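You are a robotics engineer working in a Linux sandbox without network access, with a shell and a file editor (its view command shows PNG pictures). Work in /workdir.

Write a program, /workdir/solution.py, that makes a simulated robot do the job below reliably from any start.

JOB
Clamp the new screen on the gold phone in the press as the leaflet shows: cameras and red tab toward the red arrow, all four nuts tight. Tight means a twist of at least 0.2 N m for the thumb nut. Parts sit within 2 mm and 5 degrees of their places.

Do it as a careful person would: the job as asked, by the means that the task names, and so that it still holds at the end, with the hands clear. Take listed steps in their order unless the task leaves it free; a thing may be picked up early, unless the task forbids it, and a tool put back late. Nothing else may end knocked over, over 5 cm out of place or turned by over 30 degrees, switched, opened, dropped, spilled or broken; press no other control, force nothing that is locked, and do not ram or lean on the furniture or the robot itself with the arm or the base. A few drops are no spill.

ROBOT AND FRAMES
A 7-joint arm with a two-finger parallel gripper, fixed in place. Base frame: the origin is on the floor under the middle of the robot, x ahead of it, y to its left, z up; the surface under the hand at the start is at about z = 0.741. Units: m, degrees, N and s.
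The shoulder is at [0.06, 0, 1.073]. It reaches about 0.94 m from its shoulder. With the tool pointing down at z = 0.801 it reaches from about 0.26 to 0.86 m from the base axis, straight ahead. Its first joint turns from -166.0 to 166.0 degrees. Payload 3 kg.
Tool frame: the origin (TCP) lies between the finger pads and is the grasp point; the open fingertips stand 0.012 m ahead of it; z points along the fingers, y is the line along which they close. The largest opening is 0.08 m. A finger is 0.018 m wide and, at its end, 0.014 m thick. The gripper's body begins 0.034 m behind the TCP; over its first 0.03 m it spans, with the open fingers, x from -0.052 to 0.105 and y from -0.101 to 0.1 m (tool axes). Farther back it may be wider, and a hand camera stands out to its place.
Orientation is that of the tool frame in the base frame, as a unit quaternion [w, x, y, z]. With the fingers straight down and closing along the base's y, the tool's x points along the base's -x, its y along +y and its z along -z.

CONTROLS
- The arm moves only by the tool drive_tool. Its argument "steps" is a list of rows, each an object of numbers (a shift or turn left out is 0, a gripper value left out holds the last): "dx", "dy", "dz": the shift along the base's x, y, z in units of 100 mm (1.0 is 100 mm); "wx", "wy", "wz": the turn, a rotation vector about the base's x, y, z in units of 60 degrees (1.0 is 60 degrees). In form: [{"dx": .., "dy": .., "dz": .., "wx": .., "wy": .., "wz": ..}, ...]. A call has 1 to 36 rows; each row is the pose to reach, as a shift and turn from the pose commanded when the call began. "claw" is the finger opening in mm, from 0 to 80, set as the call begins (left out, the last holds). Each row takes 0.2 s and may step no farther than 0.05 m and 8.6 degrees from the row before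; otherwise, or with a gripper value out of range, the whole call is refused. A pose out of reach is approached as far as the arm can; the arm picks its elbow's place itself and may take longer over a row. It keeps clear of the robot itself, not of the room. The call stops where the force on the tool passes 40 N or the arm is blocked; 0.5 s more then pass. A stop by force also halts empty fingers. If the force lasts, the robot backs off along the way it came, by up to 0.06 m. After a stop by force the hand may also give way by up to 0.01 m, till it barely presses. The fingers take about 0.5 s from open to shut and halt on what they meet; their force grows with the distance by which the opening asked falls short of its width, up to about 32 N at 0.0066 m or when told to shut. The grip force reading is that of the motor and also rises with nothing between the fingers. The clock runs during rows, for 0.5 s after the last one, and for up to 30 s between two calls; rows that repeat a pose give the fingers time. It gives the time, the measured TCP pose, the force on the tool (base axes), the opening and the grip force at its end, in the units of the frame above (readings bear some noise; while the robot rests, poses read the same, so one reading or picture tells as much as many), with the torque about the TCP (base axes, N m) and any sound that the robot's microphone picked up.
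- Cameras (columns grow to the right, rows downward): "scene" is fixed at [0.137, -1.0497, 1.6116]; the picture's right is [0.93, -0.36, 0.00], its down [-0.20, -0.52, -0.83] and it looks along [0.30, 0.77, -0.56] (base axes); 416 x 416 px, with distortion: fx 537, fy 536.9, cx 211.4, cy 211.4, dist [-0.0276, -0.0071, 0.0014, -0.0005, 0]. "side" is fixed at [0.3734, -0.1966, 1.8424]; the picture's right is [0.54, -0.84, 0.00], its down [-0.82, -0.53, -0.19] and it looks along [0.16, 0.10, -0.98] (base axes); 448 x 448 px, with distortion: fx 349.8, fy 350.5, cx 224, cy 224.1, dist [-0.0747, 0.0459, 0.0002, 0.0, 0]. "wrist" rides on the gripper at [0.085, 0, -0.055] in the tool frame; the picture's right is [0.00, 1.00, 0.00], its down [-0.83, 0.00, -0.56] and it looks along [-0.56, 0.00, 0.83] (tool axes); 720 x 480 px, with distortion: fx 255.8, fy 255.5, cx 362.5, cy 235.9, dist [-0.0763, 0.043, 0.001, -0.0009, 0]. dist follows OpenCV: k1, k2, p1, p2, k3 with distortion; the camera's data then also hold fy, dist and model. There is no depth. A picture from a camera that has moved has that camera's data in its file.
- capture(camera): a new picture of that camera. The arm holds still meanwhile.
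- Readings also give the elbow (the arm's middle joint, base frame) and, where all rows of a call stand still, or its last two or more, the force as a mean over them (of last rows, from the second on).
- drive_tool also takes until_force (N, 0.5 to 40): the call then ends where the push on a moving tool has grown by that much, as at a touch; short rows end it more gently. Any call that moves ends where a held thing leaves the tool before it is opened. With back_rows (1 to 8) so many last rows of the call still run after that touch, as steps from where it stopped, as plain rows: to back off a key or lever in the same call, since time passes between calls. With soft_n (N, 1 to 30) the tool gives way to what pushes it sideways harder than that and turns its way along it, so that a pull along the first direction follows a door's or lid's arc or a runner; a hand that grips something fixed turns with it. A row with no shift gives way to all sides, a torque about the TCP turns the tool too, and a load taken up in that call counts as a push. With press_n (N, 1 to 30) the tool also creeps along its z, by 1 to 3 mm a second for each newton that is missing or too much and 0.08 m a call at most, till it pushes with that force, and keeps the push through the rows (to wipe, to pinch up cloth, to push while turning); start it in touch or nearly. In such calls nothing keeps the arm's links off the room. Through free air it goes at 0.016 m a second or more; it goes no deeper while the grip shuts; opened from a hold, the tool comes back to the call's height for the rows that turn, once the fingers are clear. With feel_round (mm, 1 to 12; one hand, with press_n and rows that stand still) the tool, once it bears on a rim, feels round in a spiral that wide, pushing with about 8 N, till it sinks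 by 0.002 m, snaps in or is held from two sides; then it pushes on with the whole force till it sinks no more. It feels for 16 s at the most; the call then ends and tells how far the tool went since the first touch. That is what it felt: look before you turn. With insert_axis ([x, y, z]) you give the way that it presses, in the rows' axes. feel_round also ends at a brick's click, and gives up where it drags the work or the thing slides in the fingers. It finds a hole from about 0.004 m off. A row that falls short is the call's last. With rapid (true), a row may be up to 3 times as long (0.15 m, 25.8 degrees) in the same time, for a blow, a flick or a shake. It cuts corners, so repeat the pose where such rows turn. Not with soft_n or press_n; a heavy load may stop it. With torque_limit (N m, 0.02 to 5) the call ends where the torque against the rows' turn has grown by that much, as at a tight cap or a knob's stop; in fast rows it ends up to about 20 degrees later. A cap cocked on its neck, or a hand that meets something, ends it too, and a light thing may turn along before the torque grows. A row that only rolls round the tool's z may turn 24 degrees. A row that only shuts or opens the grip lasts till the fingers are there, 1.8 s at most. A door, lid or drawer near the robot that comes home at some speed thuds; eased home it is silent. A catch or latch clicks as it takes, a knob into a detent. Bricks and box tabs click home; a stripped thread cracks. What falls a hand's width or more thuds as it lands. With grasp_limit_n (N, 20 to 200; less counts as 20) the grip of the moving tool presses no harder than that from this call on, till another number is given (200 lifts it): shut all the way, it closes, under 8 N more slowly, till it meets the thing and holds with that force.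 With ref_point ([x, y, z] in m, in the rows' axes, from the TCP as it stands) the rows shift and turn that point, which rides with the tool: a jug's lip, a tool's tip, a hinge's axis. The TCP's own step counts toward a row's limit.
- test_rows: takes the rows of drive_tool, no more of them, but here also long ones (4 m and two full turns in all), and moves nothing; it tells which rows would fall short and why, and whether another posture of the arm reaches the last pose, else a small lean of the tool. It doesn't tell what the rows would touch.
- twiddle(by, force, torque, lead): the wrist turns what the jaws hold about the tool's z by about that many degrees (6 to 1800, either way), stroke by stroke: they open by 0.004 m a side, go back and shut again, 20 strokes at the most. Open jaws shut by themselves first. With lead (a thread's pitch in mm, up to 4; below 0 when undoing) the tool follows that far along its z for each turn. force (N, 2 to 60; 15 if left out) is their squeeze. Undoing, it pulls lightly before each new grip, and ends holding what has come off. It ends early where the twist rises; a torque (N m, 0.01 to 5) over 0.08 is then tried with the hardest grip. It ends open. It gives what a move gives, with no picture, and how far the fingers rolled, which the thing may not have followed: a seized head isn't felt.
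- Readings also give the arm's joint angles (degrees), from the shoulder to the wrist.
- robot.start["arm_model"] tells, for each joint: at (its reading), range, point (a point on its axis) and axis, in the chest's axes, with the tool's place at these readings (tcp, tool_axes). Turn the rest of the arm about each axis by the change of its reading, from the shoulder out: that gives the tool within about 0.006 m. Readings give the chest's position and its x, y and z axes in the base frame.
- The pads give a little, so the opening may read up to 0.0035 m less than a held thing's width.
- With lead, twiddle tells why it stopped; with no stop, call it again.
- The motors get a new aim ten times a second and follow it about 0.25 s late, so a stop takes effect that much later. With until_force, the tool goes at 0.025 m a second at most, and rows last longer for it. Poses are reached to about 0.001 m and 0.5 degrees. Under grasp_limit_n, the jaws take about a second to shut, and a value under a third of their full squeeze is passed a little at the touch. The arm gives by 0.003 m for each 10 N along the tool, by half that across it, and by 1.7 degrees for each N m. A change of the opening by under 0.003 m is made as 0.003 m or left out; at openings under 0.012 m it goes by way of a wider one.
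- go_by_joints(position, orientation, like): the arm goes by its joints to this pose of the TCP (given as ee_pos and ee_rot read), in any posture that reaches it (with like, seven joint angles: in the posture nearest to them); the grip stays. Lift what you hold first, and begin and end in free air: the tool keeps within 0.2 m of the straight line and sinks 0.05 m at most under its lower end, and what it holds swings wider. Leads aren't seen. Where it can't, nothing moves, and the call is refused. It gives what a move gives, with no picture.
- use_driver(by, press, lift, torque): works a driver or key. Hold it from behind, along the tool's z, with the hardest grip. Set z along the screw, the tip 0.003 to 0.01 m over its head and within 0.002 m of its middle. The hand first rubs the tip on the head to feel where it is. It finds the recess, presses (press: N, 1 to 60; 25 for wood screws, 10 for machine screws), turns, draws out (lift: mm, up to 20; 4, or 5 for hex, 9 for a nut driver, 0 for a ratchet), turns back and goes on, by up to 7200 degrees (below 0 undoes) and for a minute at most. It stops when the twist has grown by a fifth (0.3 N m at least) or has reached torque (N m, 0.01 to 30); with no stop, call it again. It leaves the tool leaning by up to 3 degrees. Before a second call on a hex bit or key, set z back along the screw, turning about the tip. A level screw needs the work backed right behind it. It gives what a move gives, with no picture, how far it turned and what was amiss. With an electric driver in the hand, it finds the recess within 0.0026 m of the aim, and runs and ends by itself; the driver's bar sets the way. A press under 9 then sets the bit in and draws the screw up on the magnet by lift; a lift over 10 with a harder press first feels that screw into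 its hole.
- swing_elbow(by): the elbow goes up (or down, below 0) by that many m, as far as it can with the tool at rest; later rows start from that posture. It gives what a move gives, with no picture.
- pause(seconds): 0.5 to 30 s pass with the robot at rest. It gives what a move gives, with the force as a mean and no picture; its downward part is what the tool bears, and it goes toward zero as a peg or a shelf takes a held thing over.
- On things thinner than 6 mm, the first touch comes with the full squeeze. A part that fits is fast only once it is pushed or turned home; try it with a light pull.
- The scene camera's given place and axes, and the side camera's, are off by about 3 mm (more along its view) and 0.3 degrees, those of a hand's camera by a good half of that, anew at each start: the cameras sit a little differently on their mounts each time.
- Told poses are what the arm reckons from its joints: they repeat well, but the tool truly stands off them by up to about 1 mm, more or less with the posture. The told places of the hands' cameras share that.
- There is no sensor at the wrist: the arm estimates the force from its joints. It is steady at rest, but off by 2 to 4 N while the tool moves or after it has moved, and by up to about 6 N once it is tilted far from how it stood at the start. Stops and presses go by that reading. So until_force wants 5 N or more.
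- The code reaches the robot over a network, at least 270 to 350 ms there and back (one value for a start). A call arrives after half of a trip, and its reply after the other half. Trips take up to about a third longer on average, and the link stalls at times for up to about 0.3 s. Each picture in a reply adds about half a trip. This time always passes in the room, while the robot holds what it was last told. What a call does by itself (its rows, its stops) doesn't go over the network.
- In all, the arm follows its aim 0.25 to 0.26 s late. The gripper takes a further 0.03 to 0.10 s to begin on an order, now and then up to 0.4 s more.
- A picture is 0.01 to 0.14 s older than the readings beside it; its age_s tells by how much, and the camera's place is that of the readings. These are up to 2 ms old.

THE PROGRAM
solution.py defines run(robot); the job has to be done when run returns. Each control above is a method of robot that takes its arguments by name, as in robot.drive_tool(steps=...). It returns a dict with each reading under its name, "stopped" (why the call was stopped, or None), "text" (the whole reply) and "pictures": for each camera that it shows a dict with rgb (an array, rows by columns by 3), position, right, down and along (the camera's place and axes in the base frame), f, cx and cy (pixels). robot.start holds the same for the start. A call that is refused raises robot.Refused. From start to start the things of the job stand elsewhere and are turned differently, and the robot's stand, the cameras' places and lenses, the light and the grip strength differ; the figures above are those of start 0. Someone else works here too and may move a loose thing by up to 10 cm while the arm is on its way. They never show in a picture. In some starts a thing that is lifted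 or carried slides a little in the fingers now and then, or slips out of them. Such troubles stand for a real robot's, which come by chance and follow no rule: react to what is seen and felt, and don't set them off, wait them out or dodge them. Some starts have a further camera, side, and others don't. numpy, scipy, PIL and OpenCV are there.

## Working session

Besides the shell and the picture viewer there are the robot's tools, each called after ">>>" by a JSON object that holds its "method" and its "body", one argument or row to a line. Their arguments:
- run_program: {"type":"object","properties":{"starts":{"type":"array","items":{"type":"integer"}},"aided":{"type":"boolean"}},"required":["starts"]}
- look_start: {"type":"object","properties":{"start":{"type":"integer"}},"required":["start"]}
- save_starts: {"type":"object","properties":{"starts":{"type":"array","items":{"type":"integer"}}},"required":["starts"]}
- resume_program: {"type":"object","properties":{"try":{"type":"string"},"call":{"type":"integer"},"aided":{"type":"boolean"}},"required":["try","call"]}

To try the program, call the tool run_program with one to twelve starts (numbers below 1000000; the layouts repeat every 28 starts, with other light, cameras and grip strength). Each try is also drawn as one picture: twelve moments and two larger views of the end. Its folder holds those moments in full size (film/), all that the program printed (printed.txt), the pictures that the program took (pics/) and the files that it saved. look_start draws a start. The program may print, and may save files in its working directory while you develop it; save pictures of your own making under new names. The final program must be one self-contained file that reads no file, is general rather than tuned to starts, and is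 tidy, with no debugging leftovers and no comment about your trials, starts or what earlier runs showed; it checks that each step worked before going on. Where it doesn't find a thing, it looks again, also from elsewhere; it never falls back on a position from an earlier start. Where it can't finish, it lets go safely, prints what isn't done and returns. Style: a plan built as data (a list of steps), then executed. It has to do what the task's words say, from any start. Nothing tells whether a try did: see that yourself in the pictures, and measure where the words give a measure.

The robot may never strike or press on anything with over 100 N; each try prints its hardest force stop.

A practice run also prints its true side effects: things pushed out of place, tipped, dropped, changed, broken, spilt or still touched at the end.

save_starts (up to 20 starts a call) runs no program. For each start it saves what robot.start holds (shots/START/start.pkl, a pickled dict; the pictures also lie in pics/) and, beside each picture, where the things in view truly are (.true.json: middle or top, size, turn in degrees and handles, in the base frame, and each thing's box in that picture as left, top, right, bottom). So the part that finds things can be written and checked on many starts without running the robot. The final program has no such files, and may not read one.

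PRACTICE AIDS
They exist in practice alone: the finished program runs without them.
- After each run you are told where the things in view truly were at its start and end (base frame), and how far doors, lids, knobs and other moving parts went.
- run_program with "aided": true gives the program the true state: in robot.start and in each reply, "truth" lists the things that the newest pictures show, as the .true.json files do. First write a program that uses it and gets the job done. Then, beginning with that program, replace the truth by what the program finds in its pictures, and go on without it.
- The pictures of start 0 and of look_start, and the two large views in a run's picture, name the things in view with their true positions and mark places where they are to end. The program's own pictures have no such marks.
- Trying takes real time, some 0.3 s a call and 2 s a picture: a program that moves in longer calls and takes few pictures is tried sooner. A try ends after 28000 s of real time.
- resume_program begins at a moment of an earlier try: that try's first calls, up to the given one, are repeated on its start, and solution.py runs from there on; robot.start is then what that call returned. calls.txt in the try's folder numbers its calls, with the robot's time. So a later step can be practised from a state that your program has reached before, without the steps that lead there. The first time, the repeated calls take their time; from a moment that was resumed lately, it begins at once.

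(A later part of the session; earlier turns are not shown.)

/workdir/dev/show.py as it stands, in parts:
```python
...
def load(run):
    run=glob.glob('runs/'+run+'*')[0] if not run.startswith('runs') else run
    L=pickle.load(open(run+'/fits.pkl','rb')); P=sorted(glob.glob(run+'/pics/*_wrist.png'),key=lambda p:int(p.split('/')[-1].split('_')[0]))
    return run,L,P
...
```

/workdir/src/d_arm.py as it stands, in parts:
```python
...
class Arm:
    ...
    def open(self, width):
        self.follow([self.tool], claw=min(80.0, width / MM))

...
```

```bash
cd /workdir && cat src/g_job.py src/z_plan.py dev/dbg.py dev/d.sh
```

```text
# ---------------------------------------------------------------------------------------------
# The job
# ---------------------------------------------------------------------------------------------

POST_TOP = 77 * MM
POST_REACH = 0.786          # how far from the shoulder a nut can be turned with an upright hand
POST_ROOM = 0.05            # what a post needs in front of the leaflet for the hand to swing round
SNUG = 70.4 * MM            # the height of a nut that is about to meet its buffer
PITCH = 1 * MM
STROKE = 180
NUT_OPENING = NUT.grips[0][4] * MM + FINGER_GAP
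TIGHT = 0.13                # what the wrist still reads, at rest, of a twist of 0.2 N m and more


class Job(Handler):

    # Making room -----------------------------------------------------------------------------

    def posts(self, base):
        return apply(base, np.c_[POSTS * MM, np.zeros(4)])

    def shortfall(self, base):
        """How much nearer the base has to come for the hand to work at all four posts."""
        sheet = inverse(level(self.leaflet[:3, 3], yaw_of(self.leaflet)))
        return max(max(radius(post) - POST_REACH, apply(sheet, post)[1] + POST_ROOM)
                   for post in self.posts(base))

    def wanted_base(self):
        inward = -level((0, 0, 0), azimuth(self.base[:3, 3]))[:3, 0]
        shortfall = self.shortfall(self.base)
        return shifted(self.base, inward * (shortfall + 4 * MM) * (shortfall > 0))

    def clear_round_press(self):
        """Move the small parts that the built-up press would shut in."""
        base = self.wanted_base()
        press = [(BASE.shape, base), (PLATE.shape, base @ seat_of(PLATE))]
        press += [(NUT.shape, base @ seat_of(NUT, post)) for post in range(4)]
        for part in [part for part in self.loose if not part.kind.period]:
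            others = [(other.kind.shape, other.frame) for other in self.loose
                      if other is not part and not other.kind.period]
            relief = Relief(press + others + self.fixtures(), self.table - 4 * MM)
            crowded = Relief(press, self.table).height(part.frame[:3, 3], 16) > self.table + MM
            if crowded or not any(grasp.cost < 5.5
                                  for grasp in grasps(part.kind, part.frame, relief)):
                if grasps(part.kind, part.frame, self.relief(part)):
                    self.inspect(part)
                    self.rearrange(part, press)

    def draw_press_near(self):
        """Draw the base by its posts, each along its diagonal so that the base does not turn."""
        wanted = self.wanted_base()
        for _ in range(8):
            if self.shortfall(self.base) <= 0:
                return
            others = Relief(self.things()[1:], self.table - 4 * MM)
            footprint, points = shape_points(BASE.shape), hand_points(0.026)
            options = []
            for post, length in itertools.product(self.posts(self.base), range(6, 31, 3)):
                pull = unit(post - self.base[:3, 3]) * length * MM
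                moved = shifted(self.base, pull)
                if others.room(apply(moved, footprint)):
                    left = max(self.shortfall(moved) + 2 * MM, 0) + 0.2 * gap_between(moved, wanted)
                    options.append((left, post, pull))
            if not options:
                break
            _, post, pull = cheapest(options)
            relief = self.relief()
            heading = np.degrees(np.arctan2(pull[1], pull[0]))
            tools = [hand(post + 0.055 * UP, heading + turn) for turn in (90, -90, 0, 180)]
            tool = min(tools, key=lambda tool: strain(tool, points, relief))
            self.travel(shifted(tool, 0.045 * UP), 0.026)
            if self.arm.creep(tool, 9):
                raise Trouble("the hand met something on its way down to a post")
            self.arm.shut(FIRM)
            self.arm.move(shifted(self.arm.tool, pull), 0.004)
            self.arm.open(0.026)
            self.base = shifted(self.base, pull)
            self.arm.lift(0.05)
            self.remeasure_base()
        if self.shortfall(self.base) > 8 * MM:
            raise Trouble("the base cannot be drawn within reach")

    def remeasure_base(self):
        angle, distance = azimuth(self.base[:3, 3]), min(radius(self.base[:3, 3]) - 0.02, 0.72)
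        self.measure_base([self.look_from(angle, distance, 0.16, turn) for turn in (0, 80)], 6, 4)

    # Building the stack ----------------------------------------------------------------------

    def offset(self, frame, seat):
        """How far a part is beside its seat and over it, and how far it is turned or tilted."""
        local = inverse(self.base @ seat) @ frame
        return np.hypot(*local[:2, 3]), local[2, 3], max(tilt_of(local), abs(yaw_of(local)))

    def lower_onto(self, kind, post):
        """Line the held part up over its seat and let it down. Returns that seat."""
        arm = self.arm
        seats = [self.base @ seat_of(kind, post) @ turn for turn in kind.turns]
        if kind is NUT:
            seats = [seat for seat in seats if twist(seat @ inverse(self.held.frame)) > 70]
        _, seat = easiest(seats, [inverse(self.held.frame)], self.held_width, self.relief())
        seat = inverse(self.base) @ seat

        def tool(height):
            return shifted(self.base @ seat @ inverse(self.held.frame), height * UP)

        self.travel(tool(POST_TOP + 0.018 - kind.seat * MM))
        for attempt in range(3):
            self.measure_base([self.measure_held(doubtful=attempt > 0)])
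            arm.move(tool((kind.hover + 6) * MM), 0.012)
            self.measure_base([self.measure_held()])
            arm.move(tool(kind.hover * MM))
            arm.creep(tool(-8 * MM), 7)
            if arm.tool[2, 3] - tool(0)[2, 3] > kind.fall * MM and kind in (MOULD, PLATE, BUFFER):
                arm.feel_in(9)
            self.check_hold()
            if kind.period:
                self.measure_held()
            beside, over, _ = self.offset(arm.tool @ self.held.frame, seat)
            if beside < 2 * MM and over < kind.fall * MM:
                return seat
            arm.move(tool((kind.hover + 10) * MM), 0.01)
        raise Trouble(f"the {kind.name} does not go onto its seat")

    def accept(self, part, post):
        """Count a part as fitted if it sits in its place. Returns whether it does."""
        kind = part.kind
        seat = min((seat_of(kind, post) @ turn for turn in kind.turns),
                   key=lambda seat: self.offset(part.frame, seat)[2])
        beside, over, turned = self.offset(part.frame, seat)
        if kind is NUT:
            seat, over = shifted(seat, min(over, 0) * UP), max(over, 0)
        if beside > 1.7 * MM or abs(over) > 2.5 * MM or turned > (3 if kind.period else 9):
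            return False
        self.loose.remove(part)
        self.fitted[kind, post] = seat
        return True

    def is_in(self, kind, post):
        """Whether a part sits in this place, after a close look at any that seems to."""
        place = self.base @ seat_of(kind, post)
        for part in [part for part in self.loose if part.kind is kind]:
            if gap_between(part.frame, place) < 8 * MM and (kind, post) not in self.fitted:
                self.inspect(part)
                self.accept(part, post)
        return (kind, post) in self.fitted

    def put_in(self, kind, post=None):
        if self.is_in(kind, post):
            return
        self.fetch(kind, post)
        seat = self.lower_onto(kind, post)
        part, views = self.let_go(), [self.look()]
        result = best_fit(views, kind.shape, self.base @ seat, leeway(kind, 2, 2, 0.5, 1),
                          self.things(part), kind.usual_share - 0.05)
        if result.suits(kind) and marked(views, kind, result.frame):
            part.frame = result.frame
            if self.accept(part, post):
                return
        part.frame = self.base @ seat
        if not self.is_in(kind, post):
            raise Trouble(f"the {kind.name} does not sit in its place")

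    # The nuts --------------------------------------------------------------------------------

    def start_nut(self, post):
        """Set a nut on its post and, without letting go, turn it until the thread has it."""
        arm = self.arm
        self.fetch(NUT, post)
        seat = self.lower_onto(NUT, post)
        axis, angle = self.base @ seat, twist(arm.tool) + 110
        turn = level(-angle / 360 * PITCH * UP, -angle)
        self.fitted[NUT, post], self.held = seat @ turn, None
        arm.move(axis @ turn @ inverse(axis) @ arm.tool)
        arm.open(self.held_width + FINGER_GAP)
        arm.lift(0.025, 0.0125)

    def nut_grip(self, post):
        """The tool pose in which a stroke on a nut begins."""
        place = apply(self.base @ self.fitted[NUT, post], NUT.grips[0][2] * MM * UP)
        return hand(place, azimuth(place) + MIDDLE_TWIST + 85)

    def measure_nut(self, post):
        """Go over the nut on a post. Returns its height."""
        self.travel(shifted(self.nut_grip(post), 0.028 * UP), NUT_OPENING)
        views, seat = [self.look()], self.fitted.pop((NUT, post))
        result = best_fit(views, NUT.shape, self.base @ seat, leeway(NUT, 0.5, 2, 0.1, 0),
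                          self.things(), NUT.usual_share)
        beside, over, _ = self.offset(result.frame, seat)
        if not result.suits(NUT) or beside > 2 * MM:
            raise Trouble("the nut is not on its post")
        self.fitted[NUT, post] = shifted(seat, over * UP)
        return seat[2, 3] + over

    def reach_nut(self, post):
        self.arm.move(shifted(self.nut_grip(post), 0.014 * UP))
        if self.arm.creep(self.nut_grip(post), 9, 3 * MM):
            raise Trouble("the hand met something on its way down to a nut")

    def screw_on(self, post):
        """Start a nut on its post and run it down to just over its buffer."""
        arm, lead = self.arm, PITCH * STROKE / 360
        if not self.is_in(NUT, post):
            self.start_nut(post)
        for _ in range(4):
            height = min(self.measure_nut(post), NUT.seat * MM)
            if height < SNUG + PITCH:
                return
            self.reach_nut(post)
            strokes = int((height - SNUG) / lead)
            for _ in range(strokes):
                arm.roll(STROKE, lead, claw=0, grasp_limit_n=FIRM)
                arm.roll(-STROKE, claw=NUT_OPENING / MM)
            self.fitted[NUT, post] = shifted(self.fitted[NUT, post], -strokes * lead * UP)
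            arm.lift(0.028, 0.014)
        raise Trouble("the nut does not go down its thread")

    def turn_hard(self, post):
        """Give a nut one stroke with the hardest grip. Returns the twist that the wrist felt."""
        self.measure_nut(post)
        self.reach_nut(post)
        self.arm.shut(FIRM)
        torques = []
        for _ in range(6):
            self.arm.roll(STROKE / 6)
            torques.append(self.arm.torque)
        self.arm.open(NUT_OPENING)
        self.arm.lift(0.028, 0.014)
        return np.mean(torques)

    def tighten(self):
        """Go over the nuts crosswise until all four are tight, and then once more."""
        for post in range(4):
            if (NUT, post) not in self.fitted:
                self.screw_on(post)
        felt = np.zeros(4)
        for _ in range(7):
            is_last = felt.min() > TIGHT
            self.remeasure_base()
            felt = np.maximum(felt, [self.turn_hard(post) for post in range(4)])
            if is_last:
                return
        raise Trouble("the nuts do not become tight")

    # Getting clear ---------------------------------------------------------------------------

    def withdraw(self):
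        """Put back whatever the hand holds, and draw the hand up."""
        if self.holds():
            self.lay_down(self.taken_from)
        self.held = None
        self.arm.open(self.arm.opening + FINGER_GAP)
        self.arm.lift(np.clip(self.table + 0.2 - self.arm.tool[2, 3], 0, 0.1))

    def recover(self):
        """Get the hand empty and clear, and look at everything again."""
        self.withdraw()
        if self.leaflet is not None:
            try:
                self.remeasure_base()
            except Trouble:
                self.find_base()
                self.remeasure_base()
            self.find_parts()
        elif self.base is not None:
            self.find_base()


PLAN = [
    ("find the press base", Job.find_base),
    ("measure the base and the camera", Job.calibrate),
    ("find the leaflet", Job.find_leaflet),
    ("find the parts", Job.find_parts),
    ("clear the room round the press", Job.clear_round_press),
    ("bring the press within reach", Job.draw_press_near),
    ("set the mould on the two pins", Job.put_in, MOULD),
    ("lay the phone in the mould, cameras toward the arrow", Job.put_in, PHONE),
    ("lay the screen on the phone, red tab toward the arrow", Job.put_in, SCREEN),
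    ("lay the pad on the screen", Job.put_in, PAD),
    ("slide the plate onto the four posts", Job.put_in, PLATE),
    *[(f"put a buffer on post {post + 1}", Job.put_in, BUFFER, post) for post in range(4)],
    *[(f"screw a nut onto post {post + 1}", Job.screw_on, post) for post in range(4)],
    ("tighten the four nuts crosswise", Job.tighten),
    ("take the hand away", Job.withdraw),
]
ATTEMPTS = 5


def run(robot):
    job = Job(robot)
    for number, (title, action, *arguments) in enumerate(PLAN):
        for attempt in range(ATTEMPTS):
            try:
                if attempt:
                    job.recover()
                action(job, *arguments)
                break
            except (Trouble, robot.Refused) as trouble:
                print(f"Trouble with the step '{title}': {trouble}.")
        else:
            with suppress(Trouble, robot.Refused):
                job.withdraw()
            print("Not done: " + "; ".join(step[0] for step in PLAN[number:]) + ".")
            return
    print("The screen is clamped on the phone, and all four nuts are tight.")


import pickle as _pk, time as _tm, traceback as _tb
_CAP=2600; _LOG=[]; _JL=[]; _R=[None]; _D=[0]
def _P(F): return '%s y%.1f t%.1f'%((F[:3,3]*1000).round(1).tolist(),yaw_of(F),tilt_of(F))
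class _Rec:
    def __init__(s,r): s.r=r; s.start=r.start; s.last=r.start; s.Refused=r.Refused; s.n=0; s.pics=0; s.truth=r.start.get('truth')
    def __getattr__(s,name):
        def call(**k):
            if s.last['time']>_CAP: raise SystemError('time cap')
            o=getattr(s.r,name)(**k); s.n+=1
            if name=='capture': s.pics+=1; s.truth=o.get('truth')
            elif 'ee_pos' in o:
                s.last=o; snd=[l for l in o['text'].split('\n') if l.startswith(('sound','heard','mic')) or 'thud' in l or 'click' in l or 'crack' in l]
                _JL.append((s.n,name,o['time'],o['ee_pos'],o['joint angles'],o['opening'],o['grip_force']))
                if 'feel_round' in k: print('      feel:',[l for l in o['text'].split('\n') if 'fe' in l or 'sank' in l])
                if o['stopped'] or snd or name!='drive_tool': print('      #%d %s t%.0f z%.1f F%s op%.1f | %s %s'%(s.n,name,o['time'],o['ee_pos'][2]*1e3,o['ft_force'],o['opening']*1e3,(o['stopped'] or '')[:75],snd or ''),*([round(k['by']),o.get('fingers rolled'),o['joint angles'][2::4]] if name in('twiddle','swing_elbow') else []))
            return o
        return call
def _wrap(cls,name,post=None):
    f=getattr(cls,name)
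    def g(self,*a,**k):
        r=f(self,*a,**k)
        if post: post(self,r,*a)
        return r
    setattr(cls,name,g)
_bf=best_fit
def best_fit(views,shape,guess,spread,*a,**k):
    r=_bf(views,shape,guess,spread,*a,**k); import sys; who=sys._getframe(1).f_code.co_name
    if who!='find':
        d=inverse(guess)@r.frame; print('      #%d p%d %s %.2f n%d d%s r%s'%(_R[0].n,_R[0].pics,who,r.share,r.count,(d[:3,3]*1e3).round(1).tolist(),turn_between(np.eye(4),d).round(1).tolist()))
        _LOG.append((who,_R[0].pics,[(v.frame,v.told,v.blockers[0][1],_R[0].last["opening"]) for v in views],[k.name for k in (BASE,*PARTS) if k.shape is shape],guess,r.frame,_R[0].truth))
    return r
def _gr(self,r,part,g): print('    took',part.kind.name,'cost %.1f'%g.cost,'grip',(g.grip[:3,3]*1e3).round(1).tolist(),'tilt %.0f twist %.0f r %.3f'%(tilt_of(g.grip@DOWN),twist(self.arm.tool),radius(self.arm.tool[:3,3])),'op %.1f'%(self.arm.opening*1e3))
_wrap(Job,'take',_gr)
_wrap(Job,'offset',lambda s,r,*a:print('      offset %.1f over %.1f turn %.1f'%(r[0]*1e3,r[1]*1e3,r[2])))
_wrap(Job,'lay_down',lambda s,r,*a:print('    laid',_P(r.frame)))
_wrap(Job,'remeasure_base',lambda s,r,*a:print('    base',_P(s.base),'short %.1f'%(s.shortfall(s.base)*1e3) if s.leaflet is not None else ''))
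_wrap(Job,'spot',lambda s,r,v,k,w:(s.missing(k) or w!='flat') and print('    missing',k.name,s.missing(k),'views',len(v),w,'cpu%.0f'%_tm.process_time()))
_wrap(Job,'measure_nut',lambda s,r,p:print('    nut',p,'%.1f'%(r*1e3),[(t['name'][:9],t['foot_top_z'][0],t['tilt']) for t in _R[0].truth or [] if t['name'] in('thumb nut','pressure plate') and t['centre'][2]>.79]))
_wrap(Job,'inspect',lambda s,r,p:print('    seen',_P(p.frame),[(t['foot_top_z'][0],t['tilt']) for t in _R[0].truth or [] if np.linalg.norm(t['centre'][:2]-p.frame[:2,3])<.01 and 'rest' not in t['name']]))
_J=[None]
def _th(self,r,p): print('    hard',p,'%.2f'%r,_TQ[-6:],'grip',_JL[-3][6])
_TQ=[]
_wrap(Arm,'roll',lambda s,r,*a:_TQ.append(round(s.torque,2)))
_wrap(Job,'turn_hard',_th)
_wrap(Job,'tip_up',lambda s,r,p,t,l,a:print('Tipped',p.kind.name,_P(p.frame),'last %.0f'%l))
_wrap(Job,'drag_free',lambda s,r,p:print('Dragged',p.kind.name,_P(p.frame)))
_wrap(Job,'find_parts',lambda s,r:print('    parts',[(p.kind.name,_P(p.frame)) for p in s.loose if tilt_of(p.frame)>0]))
def _step(title,f):
    def g(job,*a):
        _J[0]=job; print('== #%d t%.0f cpu%.0f %s'%(_R[0].n,_R[0].last['time'],_tm.process_time(),title)); return f(job,*a)
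    return g
PLAN=[(t,_step(t,f),*a) for t,f,*a in PLAN]
_run=run
def run(robot):
    import io,sys
    _R[0]=_Rec(robot); out=sys.stdout; f=open('debug.txt','w'); sys.stdout=f
    try: _run(_R[0])
    except Exception: _tb.print_exc(file=f)
    finally: sys.stdout=out; f.close(); _pk.dump(_LOG,open('fits.pkl','wb')); _pk.dump(_JL,open('joints.pkl','wb'))
    L=open('debug.txt').read().split('\n'); print('\n'.join(l[:150] for l in L if l and l[0] not in ' ='),'| last:',[l for l in L if l.startswith('==')][-1],[l.split()[2] for l in L if l.startswith('    hard')][-8:])
#!/bin/sh
# d.sh run [from] : compact debug log
sed -n "/${2:-.}/,\$p" runs/$1*/debug.txt | sed -e 's/stopped in row \([0-9]*\): the force on the tool changed by as much as was asked.*/touch r\1/' -e 's/drive_tool/dt/' -e 's/-0\.0/0/g' -e 's/0\.0/0/g' -e 's/, /,/g' -e 's/^ *//' -e 's/measure_/m_/' | cut -c1-200
```

```bash
cd /workdir && ls runs | tail -20 && grep -n -B12 "Trouble with" runs/022_start61*/debug.txt | cut -c1-190 | sed -n 1,170p
```

```text
013_start19
014_start19
015_start19
016_start47
017_start47
018_start47
019_start3
019_start5
020_start3
021_start57
021_start58
021_start61
022_start57
022_start61
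022_start62
022_start65
022_start67
022_start70
022_start72
022_start78
2-== #6 t7 cpu2 measure the base and the camera
3-      #11 swing_elbow t15 z886.2 F[-0.9, 0.7, 1.2] op80.0 |   0 None [-30.1, 96.2]
4-      #17 p8 calibrate 0.98 n1194 d[-0.9, -2.2, -0.1] r[-0.0, -0.0, 0.1]
5-== #17 t24 cpu2 find the leaflet
6-== #21 t30 cpu3 find the parts
7-== #33 t47 cpu10 clear the room round the press
8-== #33 t47 cpu11 bring the press within reach
9-== #33 t47 cpu11 set the mould on the two pins
10-      #40 p18 measure 0.76 n557 d[-0.4, -0.1, 0.1] r[0.1, -0.1, 0.1]
11-    seen [727.5, 326.2, 740.9] y109.1 t0.0 [(0.742, 0)]
12-    took mould cost 0.8 grip [0.0, 0.0, 13.5] tilt 0 twist 38 r 0.742 op 43.6
13-      #45 drive_tool t76 z828.8 F[-0.1, 0.9, -0.4] op0.0 | stopped in row 3: the held thing left the tool; the commanded pose is now t 
14:Trouble with the step 'set the mould on the two pins': the arm was stopped (stopped in row 3: the held thing left the tool; the commanded pose is now the measured one).
--
302-      #419 p104 measure 0.93 n156 d[-1.0, -0.0, 0.7] r[-0.1, 0.8, -0.0]
303-    seen [569.0, -2.5, 740.7] y17.7 t0.0 [(0.742, 0)]
304-    took nut cost 0.8 grip [0.0, 0.0, 15.5] tilt 0 twist -27 r 0.509 op 25.6
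305-      #428 p105 measure_held 1.00 n52 d[1.1, 0.2, 0.5] r[0.2, -0.7, 0.0]
306-      #428 p105 measure_held 0.96 n50 d[1.8, 0.1, 0.0] r[-0.0, -0.7, 0.0]
307-      #428 p105 measure_base 0.94 n32 d[0.5, 0.2, 0.0] r[0.0, -0.0, -0.0]
308-      #430 p106 measure_held 1.00 n52 d[-0.3, 0.1, 0.3] r[0.4, -0.5, 0.0]
309-      #430 p106 measure_held 1.00 n52 d[0.1, 0.0, 0.0] r[0.0, -0.5, 0.0]
310-      #430 p106 measure_base 0.91 n32 d[0.3, -0.3, 0.0] r[0.0, -0.0, -0.0]
311-      #432 drive_tool t790 z830.8 F[-1.0, 0.3, -0.2] op25.6 | stopped in row 7: the force on the tool changed by as much as was asked; th 
312-      offset 0.7 over -0.5 turn 0.2
313-      #434 drive_tool t796 z830.4 F[0.0, 0.8, -1.4] op25.6 | stopped in row 3: the force on the tool passed its limit at 40 N (the readi 
314:Trouble with the step 'screw a nut onto post 3': the arm was stopped (stopped in row 3: the force on the tool passed its limit at 40 N (the readings are from after the stop); the command
--
320-      offset 0.4 over 0.1 turn 0.0
321-    nut 2 75.1 [('pressure ', 0.788, 0), ('thumb nut', 0.817, 0), ('thumb nut', 0.813, 0), ('thumb nut', 0.812, 0)]
322-      #478 p116 measure_nut 0.93 n78 d[0.0, -0.5, -0.3] r[0.0, 0.0, -0.0]
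323-      offset 0.5 over -0.3 turn 0.0
324-    nut 2 70.3 [('pressure ', 0.788, 0), ('thumb nut', 0.813, 0), ('thumb nut', 0.813, 0), ('thumb nut', 0.812, 0)]
325-== #478 t897 cpu66 screw a nut onto post 4
326-      #485 p118 measure 0.88 n148 d[-0.5, 1.2, 1.0] r[0.9, 1.0, 0.0]
327-    seen [694.0, 0.3, 740.7] y137.8 t0.0 [(0.742, 0)]
328-    took nut cost 1.4 grip [0.0, 0.0, 15.5] tilt 0 twist 63 r 0.635 op 26.4
329-      #495 p119 measure_held 0.96 n50 d[0.4, 0.1, -0.0] r[-0.1, -0.2, 0.0]
330-      #495 p119 measure_held 0.98 n51 d[0.4, 0.1, 0.0] r[-0.0, -0.1, 0.0]
331-      #495 p119 measure_base 0.69 n9 d[-0.6, 0.1, -0.0] r[0.0, -0.0, -0.0]
332:Trouble with the step 'screw a nut onto post 4': the base is not where it was.
333-      #499 drive_tool t932 z756.6 F[-1.6, 0.4, 0.8] op25.4 | stopped in row 12: the force on the tool changed by as much as was asked; t 
334-    laid [693.4, 0.3, 740.6] y108.0 t0.4
335-      #507 p121 measure_base 0.98 n89 d[0.1, -0.0, 0.0] r[-0.0, -0.0, 0.1]
336-    base [669.1, 110.0, 740.7] y-179.8 t0.0 short -21.3
337-    parts []
338-== #519 t961 cpu68 screw a nut onto post 4
339-      #525 p129 measure 0.90 n152 d[-1.0, 0.8, 0.4] r[0.3, 1.3, -0.0]
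340-    seen [693.5, -0.1, 740.7] y99.2 t0.0 [(0.742, 0)]
341-    took nut cost 1.3 grip [0.0, 0.0, 15.5] tilt 0 twist 54 r 0.634 op 26.0
342-      #534 p130 measure_held 1.00 n52 d[0.8, 0.1, 0.0] r[-0.1, -0.3, -0.0]
343-      #534 p130 measure_held 0.98 n51 d[0.8, 0.1, 0.0] r[-0.0, -0.2, -0.0]
344-      #534 p130 measure_base 0.77 n10 d[-0.3, 0.2, -0.0] r[-0.0, -0.0, -0.0]
345:Trouble with the step 'screw a nut onto post 4': the base is not where it was.
--
347-      #539 drive_tool t998 z755.7 F[-0.8, 1.1, 0.3] op25.6 | stopped in row 13: the force on the tool changed by as much as was asked; t 
348-    laid [693.7, 0.1, 740.2] y99.3 t0.4
349-      #547 p132 measure_base 0.98 n91 d[-0.2, 0.1, 0.0] r[-0.0, -0.0, -0.0]
350-    base [669.3, 109.9, 740.7] y-179.9 t0.0 short -21.1
351-    parts []
352-== #559 t1028 cpu71 screw a nut onto post 4
353-      #564 p140 measure 0.93 n156 d[0.3, 0.1, 0.2] r[1.1, -0.0, -0.0]
354-    seen [693.8, -0.1, 740.7] y178.5 t0.0 [(0.742, 0)]
355-    took nut cost 1.3 grip [0.0, 0.0, 15.5] tilt 0 twist 58 r 0.634 op 25.6
356-      #573 p141 measure_held 1.00 n52 d[0.4, 0.1, 0.1] r[0.0, -0.4, -0.0]
357-      #573 p141 measure_held 1.00 n52 d[0.5, 0.1, 0.0] r[-0.0, -0.3, 0.0]
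358-      #573 p141 measure_base 0.85 n11 d[-0.3, 0.3, -0.0] r[-0.0, -0.0, 0.0]
359:Trouble with the step 'screw a nut onto post 4': the base is not where it was.
--
362-    laid [694.4, 0.4, 742.1] y103.7 t0.2
363-      #586 p143 measure_base 0.96 n88 d[-0.0, -0.3, 0.0] r[0.0, 0.0, 0.0]
364-    base [669.4, 110.2, 740.7] y-179.8 t0.0 short -21.1
365-    parts [('nut', '[695.0, -0.3, 740.7] y175.4 t0.0')]
366-== #598 t1092 cpu73 screw a nut onto post 4
367-      #599 swing_elbow t1094 z1001.1 F[0.1, 1.0, -0.1] op80.0 |   0 None [30.4, 7.2]
368-      #605 p151 measure 0.89 n150 d[0.4, 0.7, 0.7] r[1.4, 0.6, 0.0]
369-    seen [694.4, -0.1, 740.7] y175.4 t0.0 [(0.742, 0)]
370-    took nut cost 1.3 grip [0.0, 0.0, 15.5] tilt 0 twist 56 r 0.635 op 25.6
371-      #614 p152 measure_held 1.00 n52 d[-0.4, 0.1, 0.1] r[0.1, -0.3, 0.0]
372-      #614 p152 measure_held 1.00 n52 d[-0.3, 0.0, 0.0] r[-0.0, -0.2, 0.0]
373-      #614 p152 measure_base 0.77 n10 d[-0.2, 0.3, -0.0] r[-0.0, -0.0, 0.0]
374:Trouble with the step 'screw a nut onto post 4': the base is not where it was.
--
377-    laid [694.7, -0.0, 740.6] y100.3 t0.3
378-      #627 p154 measure_base 0.97 n89 d[-0.0, -0.1, -0.0] r[0.0, 0.0, -0.0]
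379-    base [669.4, 110.3, 740.7] y-179.9 t0.0 short -21.0
380-      #630 swing_elbow t1146 z1001.3 F[-1.1, 0.6, 2.1] op80.0 |   0 None [23.2, -10.3]
381-    parts []
382-== #640 t1158 cpu76 screw a nut onto post 4
383-      #646 p162 measure 0.89 n149 d[-0.8, 0.4, 0.7] r[0.3, 1.4, 0.0]
384-    seen [694.9, -0.5, 740.7] y99.4 t0.0 [(0.742, 0)]
385-    took nut cost 1.3 grip [0.0, 0.0, 15.5] tilt 0 twist 54 r 0.635 op 25.6
386-      #655 p163 measure_held 0.94 n49 d[0.2, 0.1, 0.1] r[0.1, -0.2, 0.0]
387-      #655 p163 measure_held 0.98 n51 d[0.4, 0.1, 0.0] r[-0.0, -0.2, 0.0]
388-      #655 p163 measure_base 0.62 n8 d[-0.0, 0.7, -0.0] r[-0.0, 0.0, 0.0]
389:Trouble with the step 'screw a nut onto post 4': the base is not where it was.
```

```bash
cd /workdir && cat dev/show.py dev/off.py dev/t21.py; ls dev
```

```text
# usage: show.py run idx...   (idx: index in fits log, negative ok, or pN:who)
import sys; exec(open('dev/lib.py').read())
def load(run):
    run=glob.glob('runs/'+run+'*')[0] if not run.startswith('runs') else run
    L=pickle.load(open(run+'/fits.pkl','rb')); P=sorted(glob.glob(run+'/pics/*_wrist.png'),key=lambda p:int(p.split('/')[-1].split('_')[0]))
    return run,L,P
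def mkview(path,fr,told,tool,opening=.08):
    j=json.load(open(path[:-4]+'.json')); j['rgb']=cv2.imread(path)[:,:,::-1]; v=View(j); v.frame=fr; v.told=told; v.blockers=[(hand_shape(opening),tool)]; return v
def pathof(P,told):
    return min(P,key=lambda p:np.linalg.norm(np.array(json.load(open(p[:-4]+'.json'))['position'])-told[:3,3])+np.linalg.norm(np.array(json.load(open(p[:-4]+'.json'))['along'])-told[:3,2])*.1)
KN={k.name:k for k in (BASE,*PARTS)}
if __name__=='__main__':
    run,L,P=load(sys.argv[1]); ims=[]
    for a in sys.argv[2:]:
        full=a.endswith('f'); a=a.rstrip('f')
        es=[e for e in L if e[1]==int(a[1:])] if a[0]=='p' else [L[int(a)]]
        for who,n,vs,names,guess,res,truth in es:
            v=mkview(P[n] if len(vs)==1 else pathof(P,vs[-1][1]),*vs[-1][:3],*vs[-1][3:])
            if full: ims.append(v.image.astype(np.uint8)); break
            ims.append(draw(v,KN[names[0]].shape,res,z=-600))
    mont(ims,2 if len(ims)>1 else 1,'view/a.png')
exec(open('dev/show.py').read().split("if __name__")[0])
def picview(path,corr,mount,opening=.08):
    j=json.load(open(path[:-4]+'.json')); j['rgb']=cv2.imread(path)[:,:,::-1]; v=View(j); v.frame=v.told@corr; v.blockers=[(hand_shape(opening),v.told@inverse(mount))]; return v
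def offline(run):
    run,L,P=load(run); e=L[-1]; corr=inverse(e[2][0][1])@e[2][0][0]; mount=inverse(e[2][0][2])@e[2][0][1]
    job=Job.__new__(Job); job.leaflet=None; job.loose=[]; job.rests=[]; job.fitted={}; job.held=None
    job.base=[x for x in L if 'base' in x[0] or x[0]=='calibrate'][-1][5]
    job.ground=cv2.convexHull(np.float32([[400,-350],[800,-350],[800,350],[400,350]]))
    return job,L,lambda n:picview(P[n],corr,mount)
import pickle,sys,numpy as np,glob
for r in sys.argv[1:]:
    L=pickle.load(open(glob.glob('runs/'+r)[0]+'/fits.pkl','rb')); H={}
    for e in L:
        if e[0]!='measure_nut' or not e[6]: continue
        T=[t for t in e[6] if t['name']=='thumb nut' and np.linalg.norm(t['centre'][:2]-e[5][:2,3])<.01]
        if not T: continue
        k=next((k for k in H if np.linalg.norm(np.array(k)-e[5][:2,3])<.03),tuple(e[5][:2,3])); H.setdefault(k,[]).append((T[0]['yaw'],T[0]['foot_top_z'][0])); last=T[0]
    print(r)
    for k,v in H.items(): print('  ',[int((a[0]-b[0]+20)%360-20) for a,b in zip(v,v[1:])],v[-1][1])
print(last)
ba.py
cam0.py
d.sh
dbg.py
e3.py
e4.py
e5.py
e6.py
e7.py
explore1.py
explore2.py
lay.py
lib.py
models0.py
mont.py
off.py
show.py
sub.py
summ.py
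t1.py
t10.py
t11.py
t12.py
t13.py
t14.py
t15.py
t16.py
t17.py
t18.py
t19.py
t2.py
t20.py
t21.py
t3.py
t4.py
t5.py
t6.py
t7.py
t8.py
t9.py
truth.py
x1.py
x2.py
x3.py
x4.py
xarm.py
```

```bash
cd /workdir && for s in 62 65 67 70; do echo "=== $s"; grep -B5 "Trouble with" runs/022_start$s/debug.txt | cut -c1-170 | sed -e 's/^ *//' | head -48; done
```

```text
=== 62
seen [364.4, 548.3, 742.9] y35.2 t0.0 [(0.742, 0)]
took buffer cost 0.8 grip [0.0, 0.0, 15.5] tilt 0 twist 19 r 0.627 op 15.4
#288 p71 measure_held 0.84 n32 d[-0.3, 0.7, 0.1] r[-0.0, 1.8, -0.0]
#288 p71 measure_held 0.76 n29 d[0.2, 0.1, 0.0] r[-0.0, 0.2, -0.0]
#288 p71 measure_base 0.54 n26 d[-0.3, 0.7, 0.0] r[0.0, 0.0, -0.2]
Trouble with the step 'put a buffer on post 3': the base is not where it was.
--
seen [364.1, 548.2, 742.9] y32.9 t0.0 [(0.742, 0)]
took buffer cost 0.8 grip [0.0, 0.0, 15.5] tilt 0 twist 17 r 0.627 op 15.0
#325 p82 measure_held 0.76 n28 d[0.4, 0.7, -0.4] r[0.0, 1.7, -0.0]
#325 p82 measure_held 0.56 n20 d[0.0, 0.0, -0.0] r[-0.0, 0.1, -0.0]
#325 p82 measure_base 0.51 n25 d[-0.3, 0.3, 0.0] r[0.0, 0.0, -0.2]
Trouble with the step 'put a buffer on post 3': the base is not where it was.
=== 65
seen [387.7, -211.8, 738.9] y148.6 t0.0 [(0.74, 0)]
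took buffer cost 0.8 grip [0.0, 0.0, 15.5] tilt 0 twist 1 r 0.390 op 16.3
#155 p47 measure_held 0.90 n36 d[0.3, -0.3, 0.7] r[0.1, -0.3, -0.0]
#155 p47 measure_held 0.80 n32 d[1.1, -0.1, 0.0] r[0.0, 0.0, 0.0]
#155 p47 measure_base 0.54 n41 d[-0.5, 0.6, -0.0] r[-0.0, 0.0, -0.3]
Trouble with the step 'put a buffer on post 1': the base is not where it was.
--
seen [767.1, -198.3, 740.1] y127.9 t0.0 [(0.742, 0)]
took nut cost 0.8 grip [0.0, 0.0, 15.5] tilt 0 twist -52 r 0.734 op 25.5
#393 p92 measure_held 1.00 n52 d[0.7, -0.2, 0.4] r[-0.1, -0.5, -0.0]
#393 p92 measure_held 0.98 n51 d[1.2, -0.1, 0.0] r[0.0, -0.6, -0.0]
#393 p92 measure_base 0.92 n11 d[-0.4, 0.2, 0.0] r[0.0, 0.0, 0.0]
Trouble with the step 'screw a nut onto post 3': the base is not where it was.
--
seen [767.5, -198.9, 740.1] y126.3 t0.0 [(0.742, 0)]
took nut cost 0.8 grip [0.0, 0.0, 15.5] tilt 0 twist -53 r 0.735 op 25.5
#432 p103 measure_held 1.00 n52 d[0.3, -0.2, 0.4] r[-0.0, -0.4, -0.0]
#432 p103 measure_held 0.96 n50 d[0.9, -0.1, 0.0] r[0.0, -0.5, -0.0]
#432 p103 measure_base 0.92 n11 d[0.0, 0.4, 0.0] r[-0.0, 0.0, -0.0]
Trouble with the step 'screw a nut onto post 3': the base is not where it was.
--
seen [768.5, -199.1, 740.1] y140.7 t0.0 [(0.742, 0)]
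took nut cost 0.8 grip [0.0, 0.0, 15.5] tilt 0 twist -54 r 0.736 op 25.5
#471 p114 measure_held 1.00 n52 d[0.2, -0.2, 0.2] r[-0.0, -0.4, -0.0]
#471 p114 measure_held 0.96 n50 d[0.5, -0.1, 0.0] r[0.0, -0.4, -0.0]
#471 p114 measure_base 0.83 n10 d[-0.6, 0.5, 0.0] r[0.0, 0.0, -0.0]
Trouble with the step 'screw a nut onto post 3': the base is not where it was.
--
seen [768.6, -199.7, 739.9] y141.0 t0.0 [(0.742, 0)]
took nut cost 0.8 grip [0.0, 0.0, 15.5] tilt 0 twist -53 r 0.737 op 25.5
#511 p125 measure_held 1.00 n52 d[-0.5, -0.2, 0.5] r[-0.0, -0.4, -0.0]
#511 p125 measure_held 0.94 n49 d[0.2, -0.1, 0.0] r[0.0, -0.6, -0.0]
#511 p125 measure_base 0.75 n9 d[-0.4, 0.5, 0.0] r[0.0, 0.0, -0.0]
Trouble with the step 'screw a nut onto post 3': the base is not where it was.
--
seen [768.4, -199.6, 739.7] y140.9 t0.0 [(0.742, 0)]
took nut cost 0.8 grip [0.0, 0.0, 15.5] tilt 0 twist -54 r 0.736 op 25.5
#551 p136 measure_held 1.00 n52 d[-0.3, -0.2, 1.0] r[0.0, -0.3, -0.0]
#551 p136 measure_held 0.87 n45 d[1.3, -0.1, 0.0] r[0.0, -0.8, -0.0]
#551 p136 measure_base 1.00 n12 d[-0.3, 0.2, 0.0] r[0.0, 0.0, 0.0]
Trouble with the step 'screw a nut onto post 3': the base is not where it was.
=== 67
#62 drive_tool t116 z758.2 F[2.5, -1.6, 0.9] op15.1 | stopped in row 13: the force on the tool changed by as much as was asked; t 
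laid [586.3, 398.8, 741.4] y157.3 t0.3
== #64 t119 cpu22 bring the press within reach
#66 swing_elbow t123 z850.3 F[2.0, -1.1, 0.5] op32.1 |   0 None [18.1, -118.3]
#72 drive_tool t137 z797.6 F[0.3, -0.4, 2.0] op0.0 | stopped in row 3: the held thing left the tool; the commanded pose is now t 
Trouble with the step 'bring the press within reach': the arm was stopped (stopped in row 3: the held thing left the tool; the commanded pose is now the measured one).
--
hard 2 0.01 [0.14, -0.17, 0.0, -0.22, 0.1, 0.19] grip 20.5
#1031 p157 measure_nut 1.00 n84 d[-0.4, -0.1, -0.1] r[0.0, -0.0, 0.0]
offset 0.4 over -0.1 turn 0.0
nut 3 69.7 [('pressure ', 0.787, 0), ('thumb nut', 0.811, 0), ('thumb nut', 0.811, 0), ('thumb nut', 0.811, 0), ('thumb nut', 0.811, 0)]
hard 3 0.11 [0.1, 0.06, -0.09, 0.16, 0.22, 0.24] grip 20.1
Trouble with the step 'tighten the four nuts crosswise': the nuts do not become tight.
--
hard 2 0.03 [-0.1, -0.12, -0.1, 0.24, 0.11, 0.14] grip 19.8
#1503 p207 measure_nut 0.99 n83 d[-0.5, 0.1, -0.0] r[0.0, -0.0, 0.0]
offset 0.5 over -0.0 turn 0.0
nut 3 69.6 [('pressure ', 0.787, 0), ('thumb nut', 0.811, 0), ('thumb nut', 0.811, 0), ('thumb nut', 0.811, 0), ('thumb nut', 0.811, 0)]
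hard 3 0.10 [0.17, 0.18, 0.03, 0.02, 0.19, 0.02] grip 20.3
Trouble with the step 'tighten the four nuts crosswise': the nuts do not become tight.
=== 70
seen [377.6, 600.7, 740.7] y22.9 t0.0 [(0.742, 0)]
took buffer cost 0.8 grip [0.0, 0.0, 15.5] tilt 0 twist -25 r 0.680 op 15.7
#41 drive_tool t75 z756.0 F[2.7, 0.5, 1.6] op15.7 | stopped in row 12: the force on the tool changed by as much as was asked; t 
laid [411.4, 467.6, 740.6] y82.7 t0.0
== #43 t78 cpu16 bring the press within reach
Trouble with the step 'bring the press within reach': the arm does not reach a pose.
--
== #152 t285 cpu38 lay the screen on the phone, red tab toward the arrow
#158 p45 measure 0.95 n320 d[-0.6, 0.1, 0.1] r[0.5, -0.6, -0.3]
seen [233.5, 761.5, 755.5] y-53.4 t0.0 [(0.756, 0)]
took screen cost 1.7 grip [0.0, 0.0, 11.0] tilt 0 twist 4 r 0.781 op 57.2
#163 drive_tool t304 z849.6 F[0.0, 0.9, -0.5] op32.1 | stopped in row 4: the held thing left the tool; the commanded pose is now t 
Trouble with the step 'lay the screen on the phone, red tab toward the arrow': the arm was stopped (stopped in row 4: the held thing left the tool; the commanded pose is 
--
#303 p84 measure_held 0.88 n35 d[-0.2, 0.0, -0.0] r[-0.0, 0.2, 0.0]
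#303 p84 measure_base 0.65 n33 d[0.2, -0.1, 0.0] r[0.0, 0.0, -0.1]
#305 p85 measure_held 0.80 n32 d[-0.0, -0.1, -0.2] r[0.0, 1.9, -0.0]
#305 p85 measure_held 0.85 n34 d[0.0, -0.0, -0.0] r[0.0, 0.2, 0.0]
#305 p85 measure_base 0.51 n26 d[0.0, 0.1, 0.0] r[0.0, -0.0, 0.1]
Trouble with the step 'put a buffer on post 3': the base is not where it was.
```

```bash
cd /workdir && python3 dev/show.py 022_start61 p119f p105f p120f p121f
```

```text
(no output)
```

View /workdir/view/a.png

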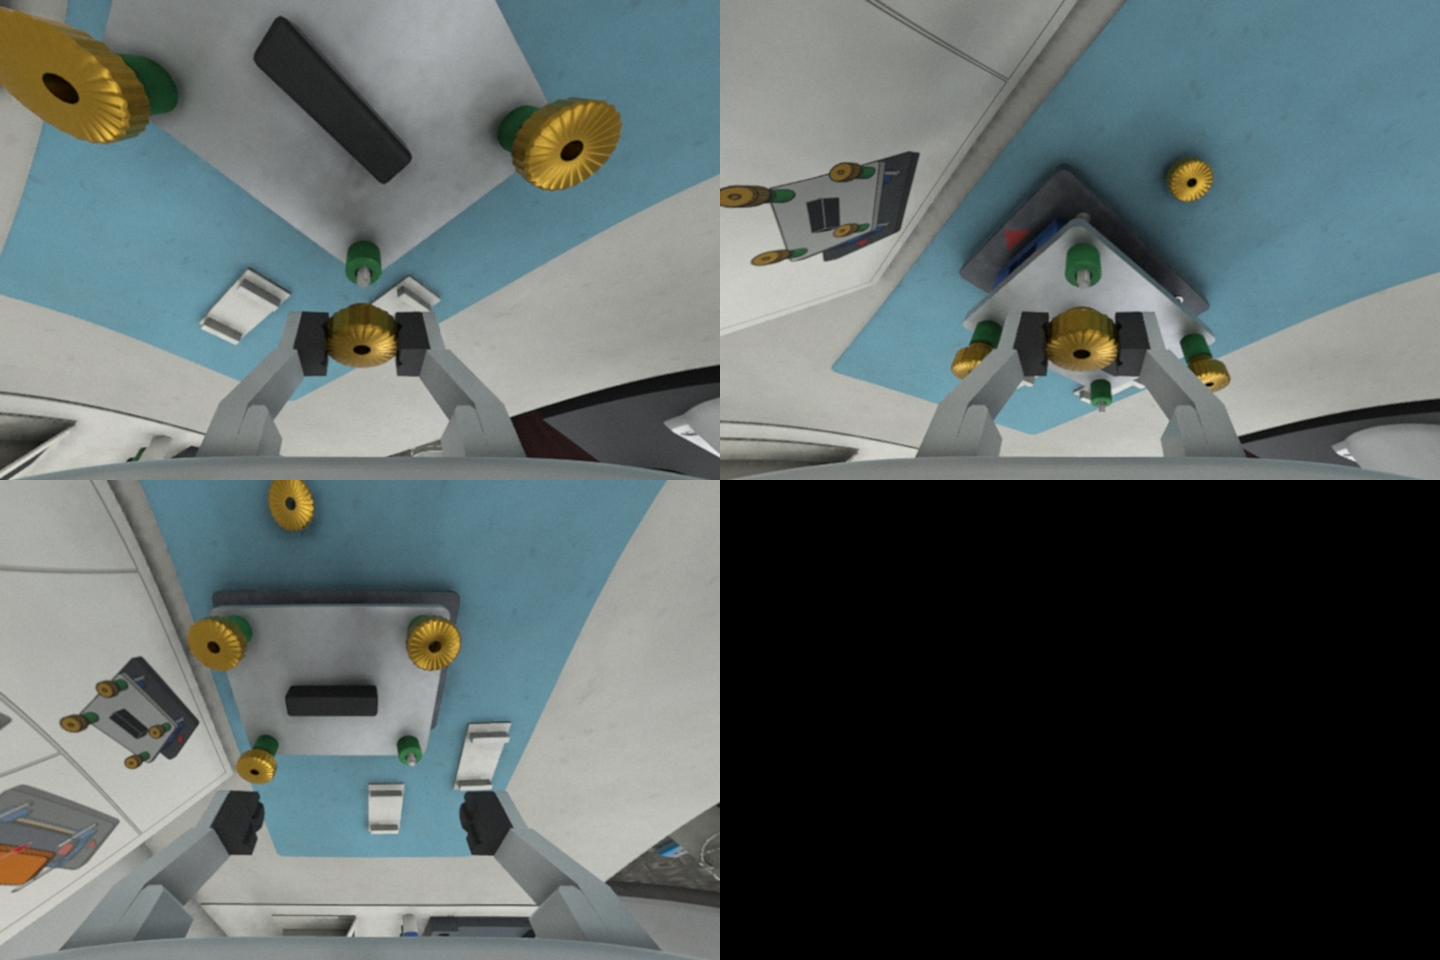

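```bash
cd /workdir && grep -n "40 N" runs/022*/debug.txt | cut -c1-220; python3 - <<'E'
import pickle,numpy as np
J=pickle.load(open('runs/022_start61/joints.pkl','rb'))
for j in J:
    if 430<=j[0]<=437: print(j)
E
grep -n -A8 -B3 "^43[234]" runs/022_start61/calls.txt | cut -c1-400 | head -20; ls runs/022_start61 runs/022_start61/film
```

```text
runs/022_start61/debug.txt:313:      #434 drive_tool t796 z830.4 F[0.0, 0.8, -1.4] op25.6 | stopped in row 3: the force on the tool passed its limit at 40 N (the readi 
runs/022_start61/debug.txt:314:Trouble with the step 'screw a nut onto post 3': the arm was stopped (stopped in row 3: the force on the tool passed its limit at 40 N (the readings are from after the stop); the commanded 
runs/022_start62/debug.txt:193:      #291 drive_tool t510 z758.2 F[0.3, 0.3, -0.3] op15.2 | stopped in row 11: the force on the tool passed its limit at 40 N (the read 
runs/022_start65/debug.txt:18:      #47 drive_tool t88 z769.2 F[-0.8, 0.5, 0.8] op43.5 | stopped in row 3: the force on the tool passed its limit at 40 N (the readi 
(431, 'drive_tool', 787.7, [0.7248, 0.0642, 0.8395], [-2.9, 38.0, 9.4, 99.9, -9.6, 42.4, -123.0], 0.0256, 18.4)
(432, 'drive_tool', 790.0, [0.7256, 0.0633, 0.8308], [-3.0, 39.0, 9.4, 99.6, -9.9, 41.7, -123.4], 0.0256, 17.8)
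(433, 'drive_tool', 794.8, [0.722, 0.0662, 0.8309], [22.4, 40.2, -18.6, 99.3, 17.7, 43.8, 15.1], 0.0254, 17.8)
(434, 'drive_tool', 796.2, [0.7209, 0.0673, 0.8304], [24.2, 40.7, -20.6, 99.1, 20.1, 44.5, 27.0], 0.0256, 18.8)
(435, 'drive_tool', 797.4, [0.7209, 0.0674, 0.8303], [24.2, 40.7, -20.6, 99.1, 20.0, 44.5, 26.9], 0.0396, 0.0)
(436, 'drive_tool', 799.4, [0.7205, 0.067, 0.9306], [26.0, 31.1, -23.3, 98.7, 15.4, 54.0, 29.7], 0.0396, 0.1)
(437, 'drive_tool', 801.7, [0.6485, 0.1066, 0.9009], [25.4, 22.0, -15.6, 116.7, 8.5, 42.1, -5.5], 0.0796, 0.1)
429-429 786.0 s drive_tool
430-430 786.2 s capture
431-431 787.7 s drive_tool
432:432 790.0 s drive_tool
433:433 794.8 s drive_tool
434:434 796.2 s drive_tool
435-435 797.4 s drive_tool
436-436 799.4 s drive_tool
437-437 801.7 s drive_tool
438-438 802.0 s capture
439-439 805.4 s drive_tool
440-440 805.6 s capture
441-441 808.8 s drive_tool
442-442 809.1 s capture
runs/022_start61:
calls.txt
debug.txt
film
film.png
fits.pkl
joints.pkl
pics
printed.txt
solution.py

runs/022_start61/film:
00_0s.png
01_36s.png
02_77s.png
03_136s.png
04_197s.png
05_284s.png
06_396s.png
07_545s.png
08_710s.png
09_879s.png
10_1033s.png
11_1200s.png
```

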